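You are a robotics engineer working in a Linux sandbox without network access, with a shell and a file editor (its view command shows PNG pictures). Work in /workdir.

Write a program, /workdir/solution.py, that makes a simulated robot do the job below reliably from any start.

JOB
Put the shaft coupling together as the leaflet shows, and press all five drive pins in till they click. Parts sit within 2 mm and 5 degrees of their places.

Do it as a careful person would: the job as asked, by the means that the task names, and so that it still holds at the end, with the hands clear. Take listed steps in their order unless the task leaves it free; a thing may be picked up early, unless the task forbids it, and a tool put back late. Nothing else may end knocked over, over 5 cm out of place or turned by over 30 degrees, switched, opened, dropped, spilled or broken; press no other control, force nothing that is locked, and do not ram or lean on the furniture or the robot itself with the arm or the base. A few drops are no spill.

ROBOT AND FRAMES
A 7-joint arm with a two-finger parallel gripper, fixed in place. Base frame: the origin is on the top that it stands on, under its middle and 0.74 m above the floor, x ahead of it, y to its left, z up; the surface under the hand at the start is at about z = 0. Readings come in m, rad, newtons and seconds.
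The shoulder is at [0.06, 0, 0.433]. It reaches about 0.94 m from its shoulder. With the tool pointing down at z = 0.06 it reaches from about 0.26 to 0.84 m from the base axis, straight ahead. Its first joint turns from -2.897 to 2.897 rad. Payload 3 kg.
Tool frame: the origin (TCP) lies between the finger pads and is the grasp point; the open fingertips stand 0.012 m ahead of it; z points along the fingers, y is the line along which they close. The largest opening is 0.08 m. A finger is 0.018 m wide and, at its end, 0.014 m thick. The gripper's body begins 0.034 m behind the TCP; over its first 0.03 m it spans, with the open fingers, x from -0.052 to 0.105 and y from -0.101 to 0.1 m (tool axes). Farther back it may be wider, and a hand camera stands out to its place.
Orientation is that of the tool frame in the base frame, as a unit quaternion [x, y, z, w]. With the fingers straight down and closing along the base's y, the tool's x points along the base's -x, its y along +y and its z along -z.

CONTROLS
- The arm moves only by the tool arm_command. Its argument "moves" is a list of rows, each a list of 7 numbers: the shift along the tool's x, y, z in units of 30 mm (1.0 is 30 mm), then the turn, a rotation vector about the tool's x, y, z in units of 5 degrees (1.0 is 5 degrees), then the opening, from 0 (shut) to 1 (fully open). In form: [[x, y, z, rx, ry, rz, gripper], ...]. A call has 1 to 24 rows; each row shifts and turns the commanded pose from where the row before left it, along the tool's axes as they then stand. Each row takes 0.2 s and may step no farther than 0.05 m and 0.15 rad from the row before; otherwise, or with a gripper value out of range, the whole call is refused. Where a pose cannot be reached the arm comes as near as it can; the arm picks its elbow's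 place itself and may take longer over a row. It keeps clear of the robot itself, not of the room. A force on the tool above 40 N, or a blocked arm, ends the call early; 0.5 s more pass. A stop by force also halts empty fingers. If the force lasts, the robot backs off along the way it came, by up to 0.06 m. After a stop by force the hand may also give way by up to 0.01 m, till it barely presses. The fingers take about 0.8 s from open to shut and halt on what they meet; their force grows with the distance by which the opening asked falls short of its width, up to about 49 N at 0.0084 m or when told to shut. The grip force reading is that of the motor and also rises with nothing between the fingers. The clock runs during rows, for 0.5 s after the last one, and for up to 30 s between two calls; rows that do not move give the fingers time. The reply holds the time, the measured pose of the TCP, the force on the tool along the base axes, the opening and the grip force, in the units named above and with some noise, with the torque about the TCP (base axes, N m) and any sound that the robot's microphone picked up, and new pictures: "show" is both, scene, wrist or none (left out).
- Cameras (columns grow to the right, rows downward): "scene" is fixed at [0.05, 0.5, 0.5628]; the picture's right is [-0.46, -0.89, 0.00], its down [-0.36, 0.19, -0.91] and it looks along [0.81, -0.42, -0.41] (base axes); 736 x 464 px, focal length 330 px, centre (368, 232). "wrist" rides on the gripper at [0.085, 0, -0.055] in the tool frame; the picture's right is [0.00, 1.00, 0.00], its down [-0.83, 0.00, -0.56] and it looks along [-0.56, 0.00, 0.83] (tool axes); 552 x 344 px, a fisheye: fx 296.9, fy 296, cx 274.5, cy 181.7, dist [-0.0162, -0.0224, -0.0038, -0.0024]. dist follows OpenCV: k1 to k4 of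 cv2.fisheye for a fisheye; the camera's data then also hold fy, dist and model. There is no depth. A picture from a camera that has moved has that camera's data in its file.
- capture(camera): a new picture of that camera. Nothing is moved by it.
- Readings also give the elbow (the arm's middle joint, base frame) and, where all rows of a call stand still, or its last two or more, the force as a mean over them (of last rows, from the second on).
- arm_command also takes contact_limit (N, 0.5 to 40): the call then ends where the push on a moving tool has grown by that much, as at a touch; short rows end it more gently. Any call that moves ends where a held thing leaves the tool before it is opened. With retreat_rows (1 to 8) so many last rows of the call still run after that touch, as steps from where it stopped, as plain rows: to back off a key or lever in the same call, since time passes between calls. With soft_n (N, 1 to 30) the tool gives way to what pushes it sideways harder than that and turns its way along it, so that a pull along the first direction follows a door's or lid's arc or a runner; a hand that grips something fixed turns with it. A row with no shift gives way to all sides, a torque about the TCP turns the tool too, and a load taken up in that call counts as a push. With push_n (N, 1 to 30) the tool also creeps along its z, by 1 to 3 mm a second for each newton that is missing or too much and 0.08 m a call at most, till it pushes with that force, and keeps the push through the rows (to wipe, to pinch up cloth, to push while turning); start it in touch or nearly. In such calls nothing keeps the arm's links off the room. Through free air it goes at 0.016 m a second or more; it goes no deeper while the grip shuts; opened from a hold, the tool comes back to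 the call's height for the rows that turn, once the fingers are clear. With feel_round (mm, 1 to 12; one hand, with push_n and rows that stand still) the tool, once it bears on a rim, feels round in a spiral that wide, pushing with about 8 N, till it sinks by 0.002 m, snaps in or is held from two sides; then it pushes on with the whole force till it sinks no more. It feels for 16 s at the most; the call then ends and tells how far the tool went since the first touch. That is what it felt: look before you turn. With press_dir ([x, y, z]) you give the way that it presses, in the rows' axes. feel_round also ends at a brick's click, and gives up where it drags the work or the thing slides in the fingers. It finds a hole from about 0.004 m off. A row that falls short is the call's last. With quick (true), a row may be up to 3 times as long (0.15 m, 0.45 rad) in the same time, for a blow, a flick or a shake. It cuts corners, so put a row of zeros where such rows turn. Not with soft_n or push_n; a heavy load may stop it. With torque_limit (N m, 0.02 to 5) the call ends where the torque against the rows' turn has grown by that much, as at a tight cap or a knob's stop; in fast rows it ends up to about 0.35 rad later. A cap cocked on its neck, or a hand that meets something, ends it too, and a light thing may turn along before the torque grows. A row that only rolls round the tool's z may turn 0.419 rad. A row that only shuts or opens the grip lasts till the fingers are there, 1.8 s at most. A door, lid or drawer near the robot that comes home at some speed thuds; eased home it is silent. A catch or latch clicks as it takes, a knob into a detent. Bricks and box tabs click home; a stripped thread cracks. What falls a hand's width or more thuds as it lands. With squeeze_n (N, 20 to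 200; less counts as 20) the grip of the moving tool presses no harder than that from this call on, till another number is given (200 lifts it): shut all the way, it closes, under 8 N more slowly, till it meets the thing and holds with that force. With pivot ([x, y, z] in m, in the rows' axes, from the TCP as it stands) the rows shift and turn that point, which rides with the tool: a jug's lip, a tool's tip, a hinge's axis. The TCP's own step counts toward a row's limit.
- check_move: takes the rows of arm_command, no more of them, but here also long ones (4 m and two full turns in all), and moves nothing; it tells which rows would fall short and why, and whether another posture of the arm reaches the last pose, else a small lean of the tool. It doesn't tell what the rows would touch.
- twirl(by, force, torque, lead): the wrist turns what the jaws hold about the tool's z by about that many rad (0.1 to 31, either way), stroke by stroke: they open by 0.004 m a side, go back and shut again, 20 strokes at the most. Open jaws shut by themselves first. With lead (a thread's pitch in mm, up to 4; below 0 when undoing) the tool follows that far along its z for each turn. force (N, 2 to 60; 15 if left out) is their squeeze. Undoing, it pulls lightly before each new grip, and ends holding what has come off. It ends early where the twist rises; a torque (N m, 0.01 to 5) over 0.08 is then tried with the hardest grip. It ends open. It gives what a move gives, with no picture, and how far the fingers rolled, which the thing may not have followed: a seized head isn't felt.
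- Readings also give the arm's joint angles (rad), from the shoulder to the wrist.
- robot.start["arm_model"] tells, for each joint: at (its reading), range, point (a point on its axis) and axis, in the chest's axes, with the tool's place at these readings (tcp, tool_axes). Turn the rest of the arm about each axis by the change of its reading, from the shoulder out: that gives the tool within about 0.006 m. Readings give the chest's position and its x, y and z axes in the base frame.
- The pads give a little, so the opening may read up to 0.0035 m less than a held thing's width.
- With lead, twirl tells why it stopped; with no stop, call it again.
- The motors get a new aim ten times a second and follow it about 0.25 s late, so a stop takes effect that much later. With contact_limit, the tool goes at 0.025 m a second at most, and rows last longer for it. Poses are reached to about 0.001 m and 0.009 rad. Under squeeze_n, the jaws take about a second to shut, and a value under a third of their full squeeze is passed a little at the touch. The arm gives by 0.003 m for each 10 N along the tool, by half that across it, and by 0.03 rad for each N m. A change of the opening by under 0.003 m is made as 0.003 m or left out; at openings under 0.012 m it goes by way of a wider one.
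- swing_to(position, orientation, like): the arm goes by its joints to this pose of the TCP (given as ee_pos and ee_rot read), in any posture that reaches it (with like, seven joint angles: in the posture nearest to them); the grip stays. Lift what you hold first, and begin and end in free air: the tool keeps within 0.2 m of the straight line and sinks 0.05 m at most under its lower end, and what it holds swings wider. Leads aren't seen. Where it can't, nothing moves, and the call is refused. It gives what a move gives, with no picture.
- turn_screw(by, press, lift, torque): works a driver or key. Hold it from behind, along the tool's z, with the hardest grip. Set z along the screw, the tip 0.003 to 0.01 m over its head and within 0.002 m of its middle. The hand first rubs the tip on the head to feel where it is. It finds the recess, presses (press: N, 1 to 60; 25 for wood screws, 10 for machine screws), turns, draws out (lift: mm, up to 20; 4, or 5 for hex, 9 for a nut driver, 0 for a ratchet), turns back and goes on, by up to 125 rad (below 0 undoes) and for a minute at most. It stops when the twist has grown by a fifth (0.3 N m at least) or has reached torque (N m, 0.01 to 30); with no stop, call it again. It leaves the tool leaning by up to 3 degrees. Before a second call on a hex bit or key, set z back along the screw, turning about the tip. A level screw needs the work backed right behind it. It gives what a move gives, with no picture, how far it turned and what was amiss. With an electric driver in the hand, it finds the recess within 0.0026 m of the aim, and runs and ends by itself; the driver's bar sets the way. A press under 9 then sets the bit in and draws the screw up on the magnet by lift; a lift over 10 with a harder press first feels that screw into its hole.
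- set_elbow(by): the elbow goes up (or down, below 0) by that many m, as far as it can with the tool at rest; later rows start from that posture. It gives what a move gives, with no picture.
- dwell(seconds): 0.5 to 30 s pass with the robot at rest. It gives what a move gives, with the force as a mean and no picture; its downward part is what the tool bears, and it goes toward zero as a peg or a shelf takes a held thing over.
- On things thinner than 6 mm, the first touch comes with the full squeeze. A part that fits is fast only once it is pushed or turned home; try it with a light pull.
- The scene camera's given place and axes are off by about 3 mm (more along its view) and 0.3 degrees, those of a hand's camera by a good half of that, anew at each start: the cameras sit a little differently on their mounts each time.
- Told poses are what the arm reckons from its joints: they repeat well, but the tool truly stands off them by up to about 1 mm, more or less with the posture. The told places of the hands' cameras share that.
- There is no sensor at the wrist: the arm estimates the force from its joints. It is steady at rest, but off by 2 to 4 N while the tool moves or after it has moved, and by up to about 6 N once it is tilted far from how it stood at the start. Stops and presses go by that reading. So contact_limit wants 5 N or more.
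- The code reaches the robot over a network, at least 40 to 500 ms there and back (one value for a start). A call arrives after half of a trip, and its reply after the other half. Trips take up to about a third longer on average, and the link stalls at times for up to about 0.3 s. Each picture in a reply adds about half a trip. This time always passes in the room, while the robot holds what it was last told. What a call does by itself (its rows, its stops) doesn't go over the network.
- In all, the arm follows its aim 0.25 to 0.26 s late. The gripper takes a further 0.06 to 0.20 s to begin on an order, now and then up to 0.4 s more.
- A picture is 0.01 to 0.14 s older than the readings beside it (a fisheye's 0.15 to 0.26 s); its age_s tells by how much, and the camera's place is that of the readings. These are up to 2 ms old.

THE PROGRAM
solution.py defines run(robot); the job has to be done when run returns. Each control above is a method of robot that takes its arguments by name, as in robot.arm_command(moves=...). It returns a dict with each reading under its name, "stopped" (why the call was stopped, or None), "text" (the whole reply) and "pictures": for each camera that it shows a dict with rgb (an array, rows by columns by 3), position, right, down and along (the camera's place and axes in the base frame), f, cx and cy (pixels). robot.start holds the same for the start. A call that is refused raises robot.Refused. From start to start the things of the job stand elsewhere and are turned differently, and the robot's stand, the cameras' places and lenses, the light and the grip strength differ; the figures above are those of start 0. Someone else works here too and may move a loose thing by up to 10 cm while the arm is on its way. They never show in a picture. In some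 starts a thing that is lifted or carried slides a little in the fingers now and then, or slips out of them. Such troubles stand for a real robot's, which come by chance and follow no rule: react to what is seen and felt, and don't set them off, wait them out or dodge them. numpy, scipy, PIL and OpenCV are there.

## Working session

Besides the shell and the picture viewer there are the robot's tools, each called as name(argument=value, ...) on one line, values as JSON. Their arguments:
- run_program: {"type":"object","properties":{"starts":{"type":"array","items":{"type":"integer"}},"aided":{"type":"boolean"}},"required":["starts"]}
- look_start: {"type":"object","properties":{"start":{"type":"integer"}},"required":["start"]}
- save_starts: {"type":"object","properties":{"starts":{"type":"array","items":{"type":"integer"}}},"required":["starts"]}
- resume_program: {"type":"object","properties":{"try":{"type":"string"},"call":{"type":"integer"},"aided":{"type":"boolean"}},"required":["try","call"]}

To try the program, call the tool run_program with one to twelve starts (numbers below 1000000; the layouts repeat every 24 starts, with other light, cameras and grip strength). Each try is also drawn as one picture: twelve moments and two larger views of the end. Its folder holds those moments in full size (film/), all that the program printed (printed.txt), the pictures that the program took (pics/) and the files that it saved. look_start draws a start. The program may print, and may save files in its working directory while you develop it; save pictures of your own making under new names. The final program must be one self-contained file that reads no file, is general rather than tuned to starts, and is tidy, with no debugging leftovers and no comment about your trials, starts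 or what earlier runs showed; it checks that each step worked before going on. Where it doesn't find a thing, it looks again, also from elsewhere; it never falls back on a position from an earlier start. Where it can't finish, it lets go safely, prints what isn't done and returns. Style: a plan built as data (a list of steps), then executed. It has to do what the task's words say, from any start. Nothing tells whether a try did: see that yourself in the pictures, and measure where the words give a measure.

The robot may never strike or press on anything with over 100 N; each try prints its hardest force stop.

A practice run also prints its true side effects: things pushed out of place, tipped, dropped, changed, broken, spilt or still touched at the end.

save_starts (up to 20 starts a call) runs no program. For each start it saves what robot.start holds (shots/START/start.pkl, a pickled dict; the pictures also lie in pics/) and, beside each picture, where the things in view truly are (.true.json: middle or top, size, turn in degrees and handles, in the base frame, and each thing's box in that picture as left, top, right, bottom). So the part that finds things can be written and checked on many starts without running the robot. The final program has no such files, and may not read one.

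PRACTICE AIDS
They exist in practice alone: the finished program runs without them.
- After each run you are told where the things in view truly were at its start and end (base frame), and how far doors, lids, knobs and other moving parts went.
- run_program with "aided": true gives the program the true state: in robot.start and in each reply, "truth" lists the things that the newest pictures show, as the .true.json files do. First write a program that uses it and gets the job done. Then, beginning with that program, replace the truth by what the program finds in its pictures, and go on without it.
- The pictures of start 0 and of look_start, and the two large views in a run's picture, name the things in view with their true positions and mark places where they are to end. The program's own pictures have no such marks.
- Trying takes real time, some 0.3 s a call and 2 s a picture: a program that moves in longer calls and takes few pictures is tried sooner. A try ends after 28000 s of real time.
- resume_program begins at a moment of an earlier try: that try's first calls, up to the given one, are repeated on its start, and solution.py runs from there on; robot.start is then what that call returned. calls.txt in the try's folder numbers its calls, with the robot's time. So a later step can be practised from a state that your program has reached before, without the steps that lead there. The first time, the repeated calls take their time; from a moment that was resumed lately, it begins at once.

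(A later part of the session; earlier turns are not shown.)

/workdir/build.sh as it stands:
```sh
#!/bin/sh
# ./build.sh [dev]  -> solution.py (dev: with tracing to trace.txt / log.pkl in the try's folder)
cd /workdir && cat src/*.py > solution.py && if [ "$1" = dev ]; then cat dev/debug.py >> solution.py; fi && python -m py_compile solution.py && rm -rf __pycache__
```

```bash
cd /workdir; cat dev/debug.py | head -80; cat /tmp/cold138b.py; cat dev/summ.py
```

```text
# ===== development tracing (not part of the final program) =====
import pickle as _pk, time as _time, traceback as _tb
np.set_printoptions(precision=2, suppress=True, linewidth=200)
_T0 = _time.time(); _LOG = []; _JOB = []; _NV = [0]
_KIND = {'steel': 'steel', 'alloy': 'alloy', 'centr': 'plug', 'buffe': 'bush', 'drive': 'pin', 'pin b': 'block'}
_OUT = open('trace.txt', 'w'); _ALL = open('all.txt', 'w')
def _say(*a):
    print(f"[{_JOB[0].arm.reading['time']:.0f}]", *a, file=_OUT, flush=True)
def _tilt(T): return np.degrees(np.arcsin(np.clip(T[2, 0], -1, 1)))
_fit0 = fit; _QUIET = [False]
def fit(thing, views, others, doubt, axes=np.eye(3), search=None, mount_error=None):
    pose, sup = _fit0(thing, views, others, doubt, axes, search, mount_error)
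    t = Thing(thing.kind, pose); tr = ''
    c = [x for x in getattr(views[-1], 'truth', None) or [] if _KIND.get(x['name'][:5]) == thing.kind]
    if c:
        x = min(c, key=lambda x: np.linalg.norm(t.middle - x['centre'])); tr = f"TRUE-ERR {(t.middle - x['centre']) * 1000}"
        if thing.kind in ('steel', 'alloy'): tr += f" yaw {wrap(t.yaw - x['yaw'] * DEG) / DEG:.1f}"
    import sys; who = sys._getframe(1).f_code.co_name
    if who == 'refined': who = 'fit_level'; _QUIET[0] = search[0] == 0.012 and thing.kind in ('bush', 'plug', 'pin')
    else: _QUIET[0] = False
    if _QUIET[0]: return pose, sup
    rv = Rotation.from_matrix(pose[:3, :3] @ thing.pose[:3, :3].T).as_rotvec() @ axes / DEG
    _say(f"  {who} {thing.kind} v{views[-1].number} sup {sup:.2f} d {(t.middle - thing.middle) @ axes * 1000} r {rv}", tr, '' if mount_error is None else f'mount {mount_error[:3] * 1000} {mount_error[3:] / DEG}')
    _LOG.append(('fit', who, thing.kind, thing.pose.copy(), [v.number for v in views], [(o.kind, o.pose.copy(), o is thing.host) for o in others], list(doubt), axes, search, pose.copy(), sup))
    return pose, sup
_pic0 = Arm.picture
def _picture(self):
    p = _pic0(self); _NV[0] += 1; p['number'] = _NV[0]; p['truth'] = self.reading.get('truth')
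    q = dict(p); q['rgb'] = cv2.imencode('.png', p['rgb'])[1]
    _LOG.append(('pic', _NV[0], q, self.tool, self.opening, _JOB[0].wood, _JOB[0].mount_error.copy())); return p
Arm.picture = _picture
_view0 = View.__init__
def _view(self, picture, *a):
    _view0(self, picture, *a); self.number = picture['number']; self.truth = picture['truth']
View.__init__ = _view
_call0 = Arm.call
def _call(self, control, **k):
    try: r = _call0(self, control, **k)
    except Refusal as e: _say('    REFUSED', str(e)[:80], self.joints, np.array(k.get('like', []))); raise
    rd = self.reading
    print(f"[{rd['time']:.1f}]", control, len(k.get('moves', [])), {a: b for a, b in k.items() if a not in ('moves', 'position', 'orientation', 'like')}, 'at', np.array(rd['ee_pos']) * 1000, 'F', rd['ft_force'], 'T', rd['ft_torque'], 'o', rd['opening'], 'q', self.joints, (r or '')[:60], file=_ALL, flush=True)
    odd = [l for l in rd['text'].split('\n') if 'heard' in l or 'reach' in l or 'short' in l]
    if r or odd: _say('   ', control, 'STOP' if r else '', (r or '').replace('the force on the tool changed by as much as was asked','TOUCH').split('; the commanded')[0], odd, 'F', rd['ft_force'], 'at', np.array(rd['ee_pos']) * 1000)
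    if control == 'swing_to' and np.abs(self.joints - k['like']).max() > 0.15: _say('    swing posture', np.array(k['like']), '->', self.joints)
    return r
Arm.call = _call
def _wrap(cls, name, before=None, after=None):
    f = getattr(cls, name)
    def g(self, *a, **k):
        if before: before(self, *a, **k)
        t0 = _time.process_time()
        try: r = f(self, *a, **k)
        except Setback as e:
            if not getattr(e, 'told', 0): _say('!! SETBACK in', name, e); e.told = 1
            raise
        if after: after(self, r, _time.process_time() - t0, *a, **k)
        return r
    setattr(cls, name, g)
_init0 = Job.__init__
def _init(self, robot): _init0(self, robot); _JOB[:] = [self]; _LOG.append(('start', {k: v for k, v in robot.start.items() if k != 'pictures'}))
Job.__init__ = _init
def _mapped(s, r, dt, *a):
    _say(f'map {dt:.0f}s', ' '.join(f'{t.kind}{"L" * int(t.lying)}({t.middle[0]:.3f},{t.middle[1]:.3f})' for t in s.bench.things if not t.slot), 'posts', len(s.bench.posts), 'leaflet', s.bench.leaflet is not None)
    _LOG.append(('map', [(t.kind, t.pose.copy()) for t in s.bench.things], s.bench.leaflet, s.bench.posts, s.bench.inland.astype(np.float16)))
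_wrap(Job, 'read_map', after=_mapped)
_wrap(Planner, 'next_transfer', after=lambda s, t, dt, *a: t and _say(f'PLAN w{t.grip.width * 1000:.0f} {t.thing.kind} at {t.thing.middle * 1000} -> {t.slot.host.kind + str(t.slot.hole) if t.slot.host else "bench"} cost {t.cost:.1f} ({t.pick.cost:.1f},{t.place.cost:.1f}) tilts {_tilt(t.pick.work):.0f},{_tilt(t.place.work):.0f} q {t.pick.joints} {t.place.joints} {dt:.1f}s'))
_wrap(Planner, 'way', after=lambda s, w, dt, *a: len(w) > 1 and _say('   vias', len(w) - 1, f'{dt:.1f}s'))
_wrap(Job, 'insert', after=lambda s, r, dt, work, way_in, *o: _say('  insert', r, f'way {way_in * 1000:.1f} off', (s.arm.tool - work)[:3, 3] * 1000, 'F', s.arm.reading['ft_force']))
_wrap(Job, 'pick', after=lambda s, r, dt, t: _say('  pick', r, s.arm.opening))
_wrap(Job, 'push_down', after=lambda s, r, dt, *a: _say('  push', r))
for _n in ('seat', 'press', 'survey', 'study_steel', 'recover', 'move_clear'): _wrap(Job, _n)
_wrap(Job, 'take_stock', after=lambda s, r, dt, kind, v: _say('  stock', kind, [t.slot.hole for t in r]))
_wrap(Job, 'search_on_top_of', after=lambda s, r, dt, st, kind: [_say('  ON TOP', t.kind, t.middle) for t in s.bench.all(kind) if not t.slot and t.middle[2] > .026])
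_wrap(Job, 'best_fit', after=lambda s, r, dt, t, v, g, *a: len(g) > 3 and _say(f'  ANY REST {t.kind} v{v[0].number} sup {r[1]:.2f}', Thing(t.kind, r[0]).middle * 1000, r[0][:3, 2]))
_wrap(Planner, 'drag', after=lambda s, r, dt, t: _say(f'DRAG {t.kind} at {t.middle * 1000} cost {r[0].cost:.1f} tilt {_tilt(r[1]):.0f} opening {r[2]:.3f}'))
_wrap(Job, 'draw_out', after=lambda s, r, dt, t: _say('  drawn to', t.middle * 1000))
_wrap(Planner, 'shove', after=lambda s, r, dt, st, t: _say(f'SHOVE off {t.kind} at {t.middle * 1000} cost {r[0].cost:.1f} tilt {_tilt(r[1]):.0f} step {r[2][:3, 3] * 1000} {dt:.0f}s'))
_wrap(Job, 'look_under', after=lambda s, r, dt: _say('  low views', [v.number for v in r]))

# ===== dev only: take up try 049_start138 after its last pin has dropped =====
def run(robot):
    st = _pk.load(open('/workdir/shots/138/start.pkl', 'rb'))
    robot.start = {**{k: v for k, v in st.items() if k != 'pictures'}, **robot.start}
    try:
        job = Job(robot); b = job.bench; job.steel = Thing('steel', spot(.226, .292, 138 * DEG)); b.things = [job.steel]
        for kind in ('bush', 'plug', 'alloy', 'pin'):
            for sl in job.open_slots(kind):
                if kind != 'pin' or np.linalg.norm(sl.pose[:2, 3] - [.243, .330]) > .02:
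                    b.things.append(Thing(kind, shift(z=-.0215 * (kind == 'pin')) @ sl.pose, sl, True))
        job.pressed = b.all('pin'); _say('pressed', len(job.pressed), [p.pose[:2, 3] for p in job.pressed])
        job.recover()
        pin = min(job.pressed, key=lambda p: np.linalg.norm(p.pose[:2, 3] - [.191, .273])); seat = pin.pose.copy(); pin.pose = shift(z=.004) @ seat
        job.push_down(pin, seat, PRESS_N); job.move_clear()
    except Exception: _say(_tb.format_exc()); print(_tb.format_exc()[-600:])
    finally:
        _say('END cpu', round(_time.process_time())); _pk.dump(_LOG, open('log.pkl', 'wb'))
"""python dev/summ.py 010 [starts] : one line per try + oddities"""
import sys,glob,re
for d in sorted(glob.glob(f'/workdir/runs/{sys.argv[1]}_*')):
    if sys.argv[2:] and d.split('start')[-1] not in sys.argv[2:]: continue
    L=open(d+'/trace.txt').read().split('\n'); seq=''; odd=[]; grips=[]
    for l in L:
        l=re.sub(' +',' ',l)
        if 'PLAN' in l: k=l.split()[3]; seq+=' '+{'bush':'b','plug':'g','alloy':'a','pin':'p'}[k]+('>B'+l.split()[2][1:] if '-> bench' in l else '')
        elif 'TOUCH' in l: seq+='.'
        elif 'pick False' in l: seq+='?'
        elif 'insert False' in l: seq+='X'
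        elif l.split()[1:2]==['STEP']: pass
        elif 'REFUSED' in l: seq+='R'
        elif ' push ' in l: seq+='!' if 'True' in l else '~'
        elif 'SETBACK' in l: seq+=' ##'; odd.append(l[:100])
        elif 'snap' in l and 'STOP' not in l: pass
        elif any(w in l for w in('STOP','heard','reach','short','posture','Error','Traceback')): odd.append(l[:150])
        elif 'measure_grip' in l:
            grips.append(l)
            if len(grips)%2==0:
                a,b=[float(x.split('sup ')[1][:4]) for x in grips[-2:]]
                if a<.65 or b>a+.25: odd.append(grips[-2][:120]+' || '+grips[-1].split('sup')[1][:90])
        elif 'sup ' in l and float(l.split('sup ')[1][:4])<.55 and 'block' not in l: odd.append(l[:130])
    print(d.split('/')[-1],seq,L[-2])
    for o in odd[:int(__import__('os').environ.get('N',14))]: print('    ',o)
```

```bash
cd /workdir; ls runs/049_start138 | head; head -5 runs/049_start138/calls.txt; wc -l runs/049_start138/calls.txt; grep -c -i "snap\|heard" runs/049_start138/calls.txt; grep -i "snap\|heard\|force" runs/049_start138/calls.txt | head -20; cat runs/052_start138/trace.txt | tail -15
```

```text
calls.txt
film
film.png
pics
printed.txt
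solution.py
1 1.2 s arm_command
2 3.7 s swing_to
3 6.8 s swing_to
4 8.3 s arm_command
5 10.4 s swing_to
1028 runs/049_start138/calls.txt
0
[979] pressed 4 [array([0.2 , 0.32]), array([0.19, 0.27]), array([0.23, 0.25]), array([0.27, 0.29])]
[1007] map 2s steel(0.226,0.292) block(0.444,0.132) pin(0.198,0.369) posts 20 leaflet True
[1022]   fit_level alloy v9 sup 0.66 d [-1.93  0.62 -0.78] r [-0. -0.  0.]  
[1022]   fit_level alloy v9 sup 0.64 d [ 0.3   0.01 -0.49] r [-0.   -0.    0.77]  
[1022]   stock pin []
[1022] map 2s steel(0.224,0.293) block(0.444,0.132) pin(0.198,0.369) posts 20 leaflet True
[1028]   fit_level alloy v10 sup 0.91 d [2.22 1.33 1.1 ] r [ 0.    0.   -0.98]  
[1035]     arm_command   ['heard: snap'] F [-2.3, -1.5, 10.4] at [190.1 270.7  88.7]
[1039]   push True
[1045] END cpu 7
```

```bash
cd /workdir; ./build.sh; md5sum solution.py; cp solution.py dev/solution_053.py; rm -rf dev/src_053; cp -r src dev/src_053; wc -l solution.py; grep -n -i "open(\|pickle\|truth\|start[0-9]\|debug\|trial\b" solution.py | head; head -40 solution.py
```

```text
c3ca9501a261d58b42517b43bb06bc6d  solution.py
2130 solution.py
420:    trial = Thing(thing.kind, thing.pose, thing.slot)
422:        trial.pose = vote(trial, views[0], others, axes, np.array(search))
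428:            edges = Edges(view, trial, others, int(2 * spread + 1))
430:            rows.append(np.hstack([edges.jacobian(trial.middle, axes), -edges.jacobian(view.eye, view.tool[:3, :3])]))
437:        turned = Rotation.from_matrix(trial.pose[:3, :3] @ thing.pose[:3, :3].T).as_rotvec()
438:        drift = np.concatenate([(trial.middle - thing.middle) @ axes, turned @ axes,
446:        trial.pose = nudge(trial.pose, np.append(axes @ step[:3], axes @ step[3:6]), trial.middle)
451:    return trial.pose, support
1653:        def refined(trial):
1654:            spin = twist * (trial.lying or trial.kind in ("steel", "alloy", "block"))
"""Assembles the pin-and-bush shaft coupling in the order of its leaflet.

The wrist camera maps the bench and then measures every part, and the hole it goes into, by
fitting the part's outline to the edges in a close picture. A small planner chooses grips and arm
postures that keep clear of everything on the map. Pins lie flat, so they are picked with the hand
leaning one way and set into a hole with it leaning the other way. Units: metres, radians, newtons.
"""
from contextlib import suppress
from dataclasses import dataclass, field, replace
from itertools import product

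import cv2
import numpy as np
from scipy.spatial.distance import cdist
from scipy.spatial.transform import Rotation

DEG = np.pi / 180
UP = np.array([0.0, 0.0, 1.0])


class Setback(Exception):
    """A step didn't work out; it may be tried again after a new look."""


class Refusal(Setback):
    """The robot wouldn't take a call, and nothing moved."""


class Impasse(Setback):
    """There is no way to a posture from where the arm is."""


# ---------------------------------------------------------------------------------------------
# Poses (4 x 4 matrices, or stacks of them)
# ---------------------------------------------------------------------------------------------

def shift(x=0.0, y=0.0, z=0.0):
    x, y, z = np.broadcast_arrays(x, y, z)
    pose = np.tile(np.eye(4), x.shape + (1, 1))
    pose[..., :3, 3] = np.stack([x, y, z], -1)
```

run_program(starts=[144,145,146,147,148,149,150,151,152,153,154,155])

```text
start 144: the program ran to its end; ended at 908 s after 526 calls; force stops 0; side effects: none; picture: runs/053_start144/film.png
truly, at the start (base frame, m): steel coupling half middle [0.753, 0.28, 0.023], turned 139.0 degrees; centring plug middle [0.27, -0.181, 0.02], turned 89.0 degrees; alloy coupling half middle [0.312, 0.0, 0.019], turned -111.0 degrees; buffer bush middle [0.377, 0.093, 0.01], turned -165.0 degrees; buffer bush middle [0.705, 0.443, 0.01], turned 36.0 degrees; buffer bush middle [0.503, 0.343, 0.01], turned -159.0 degrees; buffer bush middle [0.749, 0.121, 0.01], turned 23.0 degrees; buffer bush middle [0.668, 0.185, 0.01], turned 114.0 degrees; drive pin middle [0.757, 0.055, 0.008], turned -41.0 degrees; drive pin middle [0.435, 0.027, 0.008], turned 176.0 degrees; drive pin middle [0.538, -0.159, 0.008],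 turned -60.0 degrees; drive pin middle [0.506, -0.062, 0.008], turned -65.0 degrees; drive pin middle [0.482, -0.222, 0.008], turned 24.0 degrees; rust guard aerosol can middle [0.439, -0.509, 0.095], turned -155.0 degrees; pin block middle [0.502, -0.127, 0.013], turned -134.0 degrees; easing oil aerosol can middle [0.227, -0.65, 0.095], turned -120.0 degrees
truly, at the end (base frame, m): steel coupling half middle [0.752, 0.28, 0.023], turned 139.0 degrees; centring plug middle [0.752, 0.28, 0.048], turned 16.0 degrees; alloy coupling half middle [0.752, 0.28, 0.069], turned 139.0 degrees; drive pin middle [0.768, 0.317, 0.052], turned -85.0 degrees; drive pin middle [0.792, 0.277, 0.052], turned -9.0 degrees; drive pin middle [0.718, 0.26, 0.052], turned -120.0 degrees; drive pin middle [0.761, 0.241, 0.052], turned -70.0 degrees; drive pin middle [0.722, 0.307, 0.052], turned 143.0 degrees; shaft coupling leaflet middle [0.803, -0.084, 0.133], turned -136.0 degrees; paint marker middle [1.122, 0.219, 0.007], turned -160.0 degrees
The coupling is assembled and all five pins are pressed home.

start 145: the program ran to its end; ended at 974 s after 567 calls; force stops 1, the hardest at 40 N; side effects: none; picture: runs/053_start145/film.png
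truly, at the start (base frame, m): steel coupling half middle [0.627, 0.287, 0.023], turned -78.0 degrees; centring plug middle [0.364, -0.087, 0.02], turned 69.0 degrees; alloy coupling half middle [0.193, -0.052, 0.019], turned 45.0 degrees; buffer bush middle [0.688, 0.176, 0.01], turned -50.0 degrees; buffer bush middle [0.561, -0.034, 0.01], turned -79.0 degrees; buffer bush middle [0.498, 0.059, 0.01], turned -42.0 degrees; buffer bush middle [0.294, 0.033, 0.01], turned -100.0 degrees; buffer bush middle [0.437, 0.002, 0.01], turned -66.0 degrees; drive pin middle [0.67, 0.034, 0.008], turned -7.0 degrees; drive pin middle [0.492, -0.221, 0.008], turned 26.0 degrees; drive pin middle [0.405, -0.276, 0.008], turned -32.0 degrees; drive pin middle [0.268, -0.004, 0.008], turned -158.0 degrees; drive pin middle [0.548, -0.091, 0.008], turned 62.0 degrees; shaft coupling leaflet middle [0.692, -0.197, 0.133], turned -135.0 degrees
truly, at the end (base frame, m): steel coupling half middle [0.628, 0.286, 0.023], turned -77.0 degrees; centring plug middle [0.628, 0.286, 0.048], turned 120.0 degrees; alloy coupling half middle [0.628, 0.286, 0.069], turned -77.0 degrees; drive pin middle [0.643, 0.323, 0.052], turned -80.0 degrees; drive pin middle [0.636, 0.247, 0.052], turned -97.0 degrees; drive pin middle [0.593, 0.266, 0.052], turned -139.0 degrees; drive pin middle [0.598, 0.313, 0.052], turned 118.0 degrees; drive pin middle [0.667, 0.283, 0.052], turned -44.0 degrees
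set pin 3 into its hole: the arm was stopped: stopped in row 1: the held thing left the tool; the commanded pose is now the measured one
set pin 4 into its hole: the arm was stopped: stopped in row 1: the held thing left the tool; the commanded pose is now the measured one
The coupling is assembled and all five pins are pressed home.

start 146: the program ran to its end; ended at 871 s after 434 calls; force stops 0; side effects: none; picture: runs/053_start146/film.png
truly, at the start (base frame, m): steel coupling half middle [0.587, 0.093, 0.023], turned 136.0 degrees; centring plug middle [0.404, -0.007, 0.02], turned -150.0 degrees; alloy coupling half middle [0.219, -0.06, 0.019], turned 131.0 degrees; buffer bush middle [0.701, 0.275, 0.01], turned -171.0 degrees; buffer bush middle [0.491, -0.027, 0.01], turned -52.0 degrees; buffer bush middle [0.442, 0.384, 0.01], turned 54.0 degrees; buffer bush middle [0.437, 0.248, 0.01], turned 75.0 degrees; buffer bush middle [0.493, 0.061, 0.01], turned -180.0 degrees; drive pin middle [0.706, 0.125, 0.008], turned 134.0 degrees; drive pin middle [0.422, 0.093, 0.008], turned 69.0 degrees; drive pin middle [0.385, -0.081, 0.008], turned 139.0 degrees; drive pin middle [0.381, 0.059, 0.008], turned 48.0 degrees; drive pin middle [0.455, -0.278, 0.008], turned 22.0 degrees; pin block middle [0.417, -0.191, 0.013], turned -135.0 degrees; shaft coupling leaflet middle [0.728, -0.134, 0.133], turned -135.0 degrees
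truly, at the end (base frame, m): steel coupling half middle [0.586, 0.094, 0.023], turned 136.0 degrees; centring plug middle [0.586, 0.094, 0.048], turned -123.0 degrees; alloy coupling half middle [0.587, 0.094, 0.069], turned 136.0 degrees; drive pin middle [0.626, 0.088, 0.052], turned -48.0 degrees; drive pin middle [0.551, 0.075, 0.052], turned -135.0 degrees; drive pin middle [0.593, 0.054, 0.052], turned -78.0 degrees; drive pin middle [0.558, 0.121, 0.052], turned 136.0 degrees; drive pin middle [0.604, 0.129, 0.052], turned 25.0 degrees; shaft coupling leaflet middle [0.728, -0.134, 0.133], turned -135.0 degrees; pin block middle [0.417, -0.191, 0.013], turned -135.0 degrees
The coupling is assembled and all five pins are pressed home.

start 147: the program ran to its end; ended at 771 s after 492 calls; force stops 0; side effects: none; picture: runs/053_start147/film.png
truly, at the start (base frame, m): steel coupling half middle [0.349, 0.47, 0.023], turned -84.0 degrees; centring plug middle [0.233, 0.547, 0.02], turned 5.0 degrees; alloy coupling half middle [0.25, 0.154, 0.019], turned 10.0 degrees; buffer bush middle [0.424, 0.608, 0.01], turned 114.0 degrees; buffer bush middle [0.488, 0.667, 0.01], turned -107.0 degrees; buffer bush middle [0.4, 0.748, 0.01], turned -10.0 degrees; buffer bush middle [0.232, 0.619, 0.01], turned 138.0 degrees; buffer bush middle [0.228, 0.7, 0.01], turned 62.0 degrees; drive pin middle [0.461, 0.556, 0.008], turned 35.0 degrees; drive pin middle [0.497, 0.112, 0.008], turned -68.0 degrees; drive pin middle [0.313, 0.289, 0.008], turned 169.0 degrees; drive pin middle [0.478, 0.054, 0.008], turned 74.0 degrees; drive pin middle [0.304, 0.244, 0.008], turned -69.0 degrees; shaft coupling leaflet middle [0.636, 0.42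, 0.133], turned -90.0 degrees; pin block middle [0.421, 0.178, 0.013], turned -84.0 degrees
truly, at the end (base frame, m): steel coupling half middle [0.349, 0.47, 0.023], turned -84.0 degrees; centring plug middle [0.349, 0.47, 0.048], turned -8.0 degrees; alloy coupling half middle [0.349, 0.47, 0.069], turned -84.0 degrees; drive pin middle [0.353, 0.43, 0.052], turned -52.0 degrees; drive pin middle [0.388, 0.462, 0.052], turned -36.0 degrees; drive pin middle [0.312, 0.454, 0.052], turned -133.0 degrees; drive pin middle [0.369, 0.505, 0.052], turned 58.0 degrees; drive pin middle [0.322, 0.5, 0.052], turned 96.0 degrees; shaft coupling leaflet middle [0.636, 0.42, 0.133], turned -90.0 degrees; pin block middle [0.421, 0.178, 0.013], turned -84.0 degrees
The coupling is assembled and all five pins are pressed home.

start 148: the program ran to its end; ended at 806 s after 447 calls; force stops 0; side effects: none; picture: runs/053_start148/film.png
truly, at the start (base frame, m): steel coupling half middle [0.413, 0.374, 0.023], turned -176.0 degrees; centring plug middle [0.308, 0.285, 0.02], turned -137.0 degrees; alloy coupling half middle [0.213, 0.036, 0.019], turned -103.0 degrees; buffer bush middle [0.157, 0.51, 0.01], turned 176.0 degrees; buffer bush middle [0.458, 0.624, 0.01], turned -133.0 degrees; buffer bush middle [0.235, 0.33, 0.01], turned -87.0 degrees; buffer bush middle [0.323, 0.525, 0.01], turned -27.0 degrees; buffer bush middle [0.335, 0.654, 0.01], turned -167.0 degrees; drive pin middle [0.263, 0.158, 0.008], turned -39.0 degrees; drive pin middle [0.303, 0.437, 0.008], turned 24.0 degrees; drive pin middle [0.195, 0.257, 0.008], turned -114.0 degrees; drive pin middle [0.527, 0.038, 0.008], turned -14.0 degrees; drive pin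 middle [0.367, 0.04, 0.008], turned -103.0 degrees
truly, at the end (base frame, m): steel coupling half middle [0.413, 0.374, 0.023], turned -176.0 degrees; centring plug middle [0.413, 0.374, 0.048], turned -133.0 degrees; alloy coupling half middle [0.413, 0.374, 0.069], turned -176.0 degrees; drive pin middle [0.444, 0.4, 0.052], turned 42.0 degrees; drive pin middle [0.373, 0.372, 0.052], turned -157.0 degrees; drive pin middle [0.447, 0.353, 0.052], turned -45.0 degrees; drive pin middle [0.398, 0.411, 0.052], turned 105.0 degrees; drive pin middle [0.403, 0.336, 0.052], turned -75.0 degrees; shaft coupling leaflet middle [0.611, 0.335, 0.133], turned -94.0 degrees; pin block middle [0.43, 0.11, 0.013], turned -90.0 degrees
The coupling is assembled and all five pins are pressed home.

start 149: the program ran to its end; ended at 925 s after 557 calls; force stops 0; side effects: none; picture: runs/053_start149/film.png
truly, at the start (base frame, m): steel coupling half middle [0.313, 0.407, 0.023], turned 146.0 degrees; centring plug middle [0.18, 0.4, 0.02], turned 142.0 degrees; alloy coupling half middle [0.237, 0.228, 0.019], turned 9.0 degrees; buffer bush middle [0.265, 0.737, 0.01], turned 38.0 degrees; buffer bush middle [0.392, 0.542, 0.01], turned 124.0 degrees; buffer bush middle [0.152, 0.63, 0.01], turned 162.0 degrees; buffer bush middle [0.391, 0.59, 0.01], turned -3.0 degrees; buffer bush middle [0.247, 0.674, 0.01], turned -34.0 degrees; drive pin middle [0.267, 0.532, 0.008], turned -134.0 degrees; drive pin middle [0.198, 0.498, 0.008], turned 121.0 degrees; drive pin middle [0.451, 0.362, 0.008], turned 131.0 degrees; drive pin middle [0.335, 0.192, 0.008], turned 36.0 degrees; drive pin middle [0.433, 0.06, 0.008], turned -118.0 degrees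; pin block middle [0.38, 0.16, 0.013], turned -90.0 degrees; rust guard aerosol can middle [0.62, -0.15, 0.095], turned -110.0 degrees; shaft coupling leaflet middle [0.579, 0.4, 0.133], turned -90.0 degrees
truly, at the end (base frame, m): steel coupling half middle [0.313, 0.407, 0.023], turned 146.0 degrees; centring plug middle [0.313, 0.407, 0.048], turned 137.0 degrees; alloy coupling half middle [0.313, 0.407, 0.069], turned 146.0 degrees; drive pin middle [0.282, 0.382, 0.052], turned 159.0 degrees; drive pin middle [0.28, 0.429, 0.052], turned 116.0 degrees; drive pin middle [0.353, 0.409, 0.052], turned 5.0 degrees; drive pin middle [0.327, 0.37, 0.052], turned -65.0 degrees; drive pin middle [0.324, 0.446, 0.052], turned 44.0 degrees; shaft coupling leaflet middle [0.579, 0.4, 0.133], turned -90.0 degrees; pin block middle [0.38, 0.16, 0.013], turned -90.0 degrees
put bush 4 into a pocket: the arm was stopped: stopped in row 4: the held thing left the tool; the commanded pose is now the measured one
set pin 1 into its hole: the arm was stopped: stopped in row 3: the held thing left the tool; the commanded pose is now the measured one
The coupling is assembled and all five pins are pressed home.

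start 150: the program ran to its end; ended at 688 s after 437 calls; force stops 1, the hardest at 40 N; side effects: none; picture: runs/053_start150/film.png
truly, at the start (base frame, m): steel coupling half middle [0.683, 0.176, 0.023], turned -77.0 degrees; centring plug middle [0.494, 0.061, 0.02], turned 67.0 degrees; alloy coupling half middle [0.325, -0.094, 0.019], turned -133.0 degrees; buffer bush middle [0.457, 0.012, 0.01], turned -171.0 degrees; buffer bush middle [0.765, 0.291, 0.01], turned 101.0 degrees; buffer bush middle [0.854, 0.151, 0.01], turned 74.0 degrees; buffer bush middle [0.571, 0.111, 0.01], turned -48.0 degrees; buffer bush middle [0.547, 0.275, 0.01], turned -147.0 degrees; drive pin middle [0.457, 0.082, 0.008], turned 30.0 degrees; drive pin middle [0.412, 0.051, 0.008], turned 7.0 degrees; drive pin middle [0.541, 0.014, 0.008], turned -107.0 degrees; drive pin middle [0.251, -0.209, 0.008], turned -146.0 degrees; drive pin middle [0.342, -0.295, 0.008], turned 116.0 degrees; pin block middle [0.453, -0.156, 0.013], turned -135.0 degrees; shaft coupling leaflet middle [0.714, -0.153, 0.133], turned -131.0 degrees
truly, at the end (base frame, m): steel coupling half middle [0.683, 0.176, 0.023], turned -77.0 degrees; centring plug middle [0.683, 0.176, 0.048], turned 92.0 degrees; alloy coupling half middle [0.683, 0.176, 0.069], turned -76.0 degrees; drive pin middle [0.653, 0.202, 0.052], turned 165.0 degrees; drive pin middle [0.698, 0.213, 0.052], turned -116.0 degrees; drive pin middle [0.723, 0.173, 0.052], turned -15.0 degrees; drive pin middle [0.649, 0.155, 0.052], turned -114.0 degrees; drive pin middle [0.692, 0.137, 0.052], turned -77.0 degrees; shaft coupling leaflet middle [0.714, -0.153, 0.133], turned -131.0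 degrees
The coupling is assembled and all five pins are pressed home.

start 151: the program ran to its end; ended at 820 s after 495 calls; force stops 0; side effects: none; picture: runs/053_start151/film.png
truly, at the start (base frame, m): steel coupling half middle [0.468, 0.255, 0.023], turned 141.0 degrees; centring plug middle [0.536, 0.047, 0.02], turned 30.0 degrees; alloy coupling half middle [0.269, -0.098, 0.019], turned -83.0 degrees; buffer bush middle [0.624, 0.162, 0.01], turned 177.0 degrees; buffer bush middle [0.737, 0.385, 0.01], turned 54.0 degrees; buffer bush middle [0.702, 0.235, 0.01], turned 22.0 degrees; buffer bush middle [0.79, 0.237, 0.01], turned 81.0 degrees; buffer bush middle [0.7, 0.141, 0.01], turned -85.0 degrees; drive pin middle [0.477, -0.054, 0.008], turned 33.0 degrees; drive pin middle [0.333, -0.21, 0.008], turned -144.0 degrees; drive pin middle [0.532, -0.164, 0.008], turned 67.0 degrees; drive pin middle [0.386, 0.067, 0.008], turned -144.0 degrees; drive pin middle [0.476, -0.237, 0.008], turned -56.0 degrees; rust guard aerosol can middle [0.439, -0.509, 0.095], turned -155.0 degrees; pin block middle [0.488, -0.12, 0.013], turned -135.0 degrees
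truly, at the end (base frame, m): steel coupling half middle [0.468, 0.255, 0.023], turned 141.0 degrees; centring plug middle [0.468, 0.255, 0.048], turned 62.0 degrees; alloy coupling half middle [0.468, 0.255, 0.069], turned 141.0 degrees; drive pin middle [0.508, 0.253, 0.052], turned -52.0 degrees; drive pin middle [0.437, 0.28, 0.052], turned 161.0 degrees; drive pin middle [0.479, 0.217, 0.052], turned -59.0 degrees; drive pin middle [0.435, 0.234, 0.052], turned -118.0 degrees; drive pin middle [0.483, 0.293, 0.052], turned 62.0 degrees; pin block middle [0.488, -0.12, 0.013], turned -135.0 degrees
put the alloy half on, keyway over keyway: the alloy isn't where it was
The coupling is assembled and all five pins are pressed home.

start 152: the program ran to its end; ended at 957 s after 526 calls; force stops 0; side effects: none; picture: runs/053_start152/film.png
truly, at the start (base frame, m): steel coupling half middle [0.201, 0.47, 0.023], turned -35.0 degrees; centring plug middle [0.343, 0.221, 0.02], turned 69.0 degrees; alloy coupling half middle [0.219, 0.12, 0.019], turned 148.0 degrees; buffer bush middle [0.458, 0.66, 0.01], turned -29.0 degrees; buffer bush middle [0.436, 0.565, 0.01], turned 42.0 degrees; buffer bush middle [0.307, 0.641, 0.01], turned -96.0 degrees; buffer bush middle [0.342, 0.398, 0.01], turned -71.0 degrees; buffer bush middle [0.488, 0.566, 0.01], turned -110.0 degrees; drive pin middle [0.21, 0.356, 0.008], turned -75.0 degrees; drive pin middle [0.379, 0.581, 0.008], turned 159.0 degrees; drive pin middle [0.427, 0.462, 0.008], turned 28.0 degrees; drive pin middle [0.499, 0.262, 0.008], turned 72.0 degrees; drive pin middle [0.384, 0.024, 0.008], turned -43.0 degrees; pin block middle [0.43, 0.21, 0.013], turned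 -90.0 degrees
truly, at the end (base frame, m): steel coupling half middle [0.201, 0.47, 0.023], turned -35.0 degrees; centring plug middle [0.201, 0.47, 0.048], turned 105.0 degrees; alloy coupling half middle [0.201, 0.47, 0.069], turned -35.0 degrees; drive pin middle [0.188, 0.508, 0.052], turned 102.0 degrees; drive pin middle [0.161, 0.469, 0.052], turned 18.0 degrees; drive pin middle [0.189, 0.432, 0.052], turned -90.0 degrees; drive pin middle [0.233, 0.494, 0.052], turned 24.0 degrees; drive pin middle [0.234, 0.447, 0.052], turned -7.0 degrees; pin block middle [0.43, 0.21, 0.013], turned -90.0 degrees
set pin 2 into its hole: the arm was stopped: stopped in row 3: the held thing left the tool; the commanded pose is now the measured one
The coupling is assembled and all five pins are pressed home.

start 153: the program ran to its end; ended at 818 s after 485 calls; force stops 0; side effects: none; picture: runs/053_start153/film.png
truly, at the start (base frame, m): steel coupling half middle [0.474, 0.268, 0.023], turned 86.0 degrees; centring plug middle [0.605, 0.179, 0.02], turned -47.0 degrees; alloy coupling half middle [0.868, 0.127, 0.019], turned -114.0 degrees; buffer bush middle [0.411, 0.377, 0.01], turned -46.0 degrees; buffer bush middle [0.209, 0.212, 0.01], turned 22.0 degrees; buffer bush middle [0.305, -0.018, 0.01], turned 77.0 degrees; buffer bush middle [0.213, 0.335, 0.01], turned -97.0 degrees; buffer bush middle [0.277, 0.133, 0.01], turned -153.0 degrees; drive pin middle [0.488, 0.131, 0.008], turned -140.0 degrees; drive pin middle [0.723, 0.188, 0.008], turned -38.0 degrees; drive pin middle [0.627, 0.384, 0.008], turned 84.0 degrees; drive pin middle [0.621, 0.305, 0.008], turned -70.0 degrees; drive pin middle [0.747, 0.267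, 0.008], turned 47.0 degrees; shaft coupling leaflet middle [0.469, 0.517, 0.133], turned -1.0 degrees
truly, at the end (base frame, m): steel coupling half middle [0.474, 0.267, 0.023], turned 86.0 degrees; centring plug middle [0.474, 0.267, 0.048], turned -22.0 degrees; alloy coupling half middle [0.474, 0.267, 0.069], turned 86.0 degrees; drive pin middle [0.437, 0.282, 0.052], turned -93.0 degrees; drive pin middle [0.448, 0.237, 0.052], turned -110.0 degrees; drive pin middle [0.513, 0.277, 0.052], turned 8.0 degrees; drive pin middle [0.495, 0.233, 0.052], turned -31.0 degrees; drive pin middle [0.477, 0.307, 0.052], turned 71.0 degrees; shaft coupling leaflet middle [0.469, 0.517, 0.133], turned -1.0 degrees; pin block middle [0.763, 0.348, 0.013], turned 3.0 degrees
set pin 5 into its hole: the pin isn't where it was
The coupling is assembled and all five pins are pressed home.

start 154: the program ran to its end; ended at 901 s after 528 calls; force stops 0; side effects: none; picture: runs/053_start154/film.png
truly, at the start (base frame, m): steel coupling half middle [0.254, 0.378, 0.023], turned -98.0 degrees; centring plug middle [0.095, 0.382, 0.02], turned -109.0 degrees; alloy coupling half middle [0.243, 0.077, 0.019], turned -9.0 degrees; buffer bush middle [0.393, 0.715, 0.01], turned -163.0 degrees; buffer bush middle [0.318, 0.612, 0.01], turned -132.0 degrees; buffer bush middle [0.283, 0.727, 0.01], turned 85.0 degrees; buffer bush middle [0.163, 0.655, 0.01], turned -84.0 degrees; buffer bush middle [0.054, 0.597, 0.01], turned 144.0 degrees; drive pin middle [0.395, 0.556, 0.008], turned -74.0 degrees; drive pin middle [0.456, 0.326, 0.008], turned -29.0 degrees; drive pin middle [0.473, 0.184, 0.008], turned -102.0 degrees; drive pin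 middle [0.414, 0.377, 0.008], turned 167.0 degrees; drive pin middle [0.437, 0.077, 0.008], turned -10.0 degrees; pin block middle [0.38, 0.21, 0.013], turned -90.0 degrees; shaft coupling leaflet middle [0.579, 0.45, 0.133], turned -90.0 degrees
truly, at the end (base frame, m): steel coupling half middle [0.254, 0.378, 0.023], turned -97.0 degrees; centring plug middle [0.254, 0.378, 0.048], turned -134.0 degrees; alloy coupling half middle [0.254, 0.378, 0.069], turned -97.0 degrees; drive pin middle [0.215, 0.371, 0.052], turned 167.0 degrees; drive pin middle [0.29, 0.361, 0.052], turned -19.0 degrees; drive pin middle [0.249, 0.339, 0.052], turned -67.0 degrees; drive pin middle [0.235, 0.413, 0.052], turned 67.0 degrees; drive pin middle [0.281, 0.407, 0.052], turned 73.0 degrees; pin block middle [0.38, 0.21, 0.013], turned -90.0 degrees; shaft coupling leaflet middle [0.579, 0.45, 0.133], turned -90.0 degrees
put bush 5 into a pocket: the bush isn't where it was
The coupling is assembled and all five pins are pressed home.

start 155: the program ran to its end; ended at 1402 s after 777 calls; force stops 1, the hardest at 40 N; side effects: none; picture: runs/053_start155/film.png
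truly, at the start (base frame, m): steel coupling half middle [0.179, 0.431, 0.023], turned 89.0 degrees; centring plug middle [0.316, 0.288, 0.02], turned -56.0 degrees; alloy coupling half middle [0.232, 0.115, 0.019], turned 38.0 degrees; buffer bush middle [0.31, 0.459, 0.01], turned -143.0 degrees; buffer bush middle [0.365, 0.374, 0.01], turned -75.0 degrees; buffer bush middle [0.295, 0.61, 0.01], turned -106.0 degrees; buffer bush middle [0.4, 0.27, 0.01], turned 174.0 degrees; buffer bush middle [0.185, 0.653, 0.01], turned -139.0 degrees; drive pin middle [0.419, 0.452, 0.008], turned 150.0 degrees; drive pin middle [0.349, -0.083, 0.008], turned -19.0 degrees; drive pin middle [0.137, 0.272, 0.008], turned -177.0 degrees; drive pin middle [0.446, 0.356, 0.008], turned 34.0 degrees; drive pin middle [0.47, -0.056, 0.008], turned 54.0 degrees
truly, at the end (base frame, m): steel coupling half middle [0.179, 0.431, 0.023], turned 89.0 degrees; centring plug middle [0.179, 0.431, 0.048], turned -44.0 degrees; alloy coupling half middle [0.18, 0.431, 0.069], turned 89.0 degrees; drive pin middle [0.155, 0.399, 0.052], turned 72.0 degrees; drive pin middle [0.142, 0.444, 0.052], turned 129.0 degrees; drive pin middle [0.218, 0.443, 0.052], turned 19.0 degrees; drive pin middle [0.202, 0.398, 0.052], turned -32.0 degrees; drive pin middle [0.535, 0.069, 0.008], turned -28.0 degrees; pin block middle [0.38, 0.051, 0.013], turned -81.0 degrees; shaft coupling leaflet middle [0.579, 0.3, 0.133], turned -90.0 degrees; rust guard aerosol can middle [0.62, -0.25, 0.095], turned -110.0 degrees
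put bush 4 into a pocket: the arm was stopped: stopped in row 4: the held thing left the tool; the commanded pose is now the measured one
put the plug into the bore: the arm was stopped: stopped in row 1: the held thing left the tool; the commanded pose is now the measured one
set pin 2 into its hole: the arm was stopped: the held thing left the tool; the commanded pose is now the measured one
set pin 5 into its hole: no way to get hold of the pin
set pin 5 into its hole: no way to get hold of the pin
set pin 5 into its hole: no way to get hold of the pin
set pin 5 into its hole: no way to get hold of the pin
set pin 5 into its hole: no way to get hold of the pin
set pin 5 into its hole: no way to get hold of the pin
set pin 5 into its hole: no way to get hold of the pin
set pin 5 into its hole: no way to get hold of the pin
set pin 5 into its hole: no way to get hold of the pin
Not done: set pin 5 into its hole; press pin 5 till it clicks; move clear
```

```bash
cd /workdir; md5sum solution.py dev/solution_053.py runs/053_start155/solution.py; ls runs/053_start155/pics | wc -l; ls runs/053_start155/pics | tail -30; cat dev/pics.py
```

```text
c3ca9501a261d58b42517b43bb06bc6d  solution.py
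c3ca9501a261d58b42517b43bb06bc6d  dev/solution_053.py
c3ca9501a261d58b42517b43bb06bc6d  runs/053_start155/solution.py
388
804_wrist.json
804_wrist.png
806_wrist.json
806_wrist.png
808_wrist.json
808_wrist.png
810_wrist.json
810_wrist.png
812_wrist.json
812_wrist.png
814_wrist.json
814_wrist.png
816_wrist.json
816_wrist.png
818_wrist.json
818_wrist.png
821_wrist.json
821_wrist.png
823_wrist.json
823_wrist.png
825_wrist.json
825_wrist.png
827_wrist.json
827_wrist.png
829_wrist.json
829_wrist.png
832_wrist.json
832_wrist.png
837_wrist.json
837_wrist.png
"""Views from the pictures that a clean try left behind."""
from common import *
import json
_M=mount(pickle.load(open(sorted(glob.glob('/workdir/shots/*/start.pkl'))[0],'rb')))
def picture(run,n):
    d=glob.glob(f'/workdir/runs/{run}*')[-1]; p=json.load(open(f'{d}/pics/{n:03d}_wrist.json')); p['rgb']=cv2.imread(f'{d}/pics/{n:03d}_wrist.png')[...,::-1].copy(); return p
def numbers(run):
    d=glob.glob(f'/workdir/runs/{run}*')[-1]; return sorted(int(f.split('/')[-1].split('_')[0]) for f in glob.glob(d+'/pics/*_wrist.png'))
def run_wood(m,run): return m.wood_colour([picture(run,n) for n in numbers(run)[1:8]])
def run_view(m,run,n,wood,opening=0.08):
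    p=picture(run,n); return m.View(p,campose(p)@np.linalg.inv(_M),opening,wood,np.zeros(6))
```

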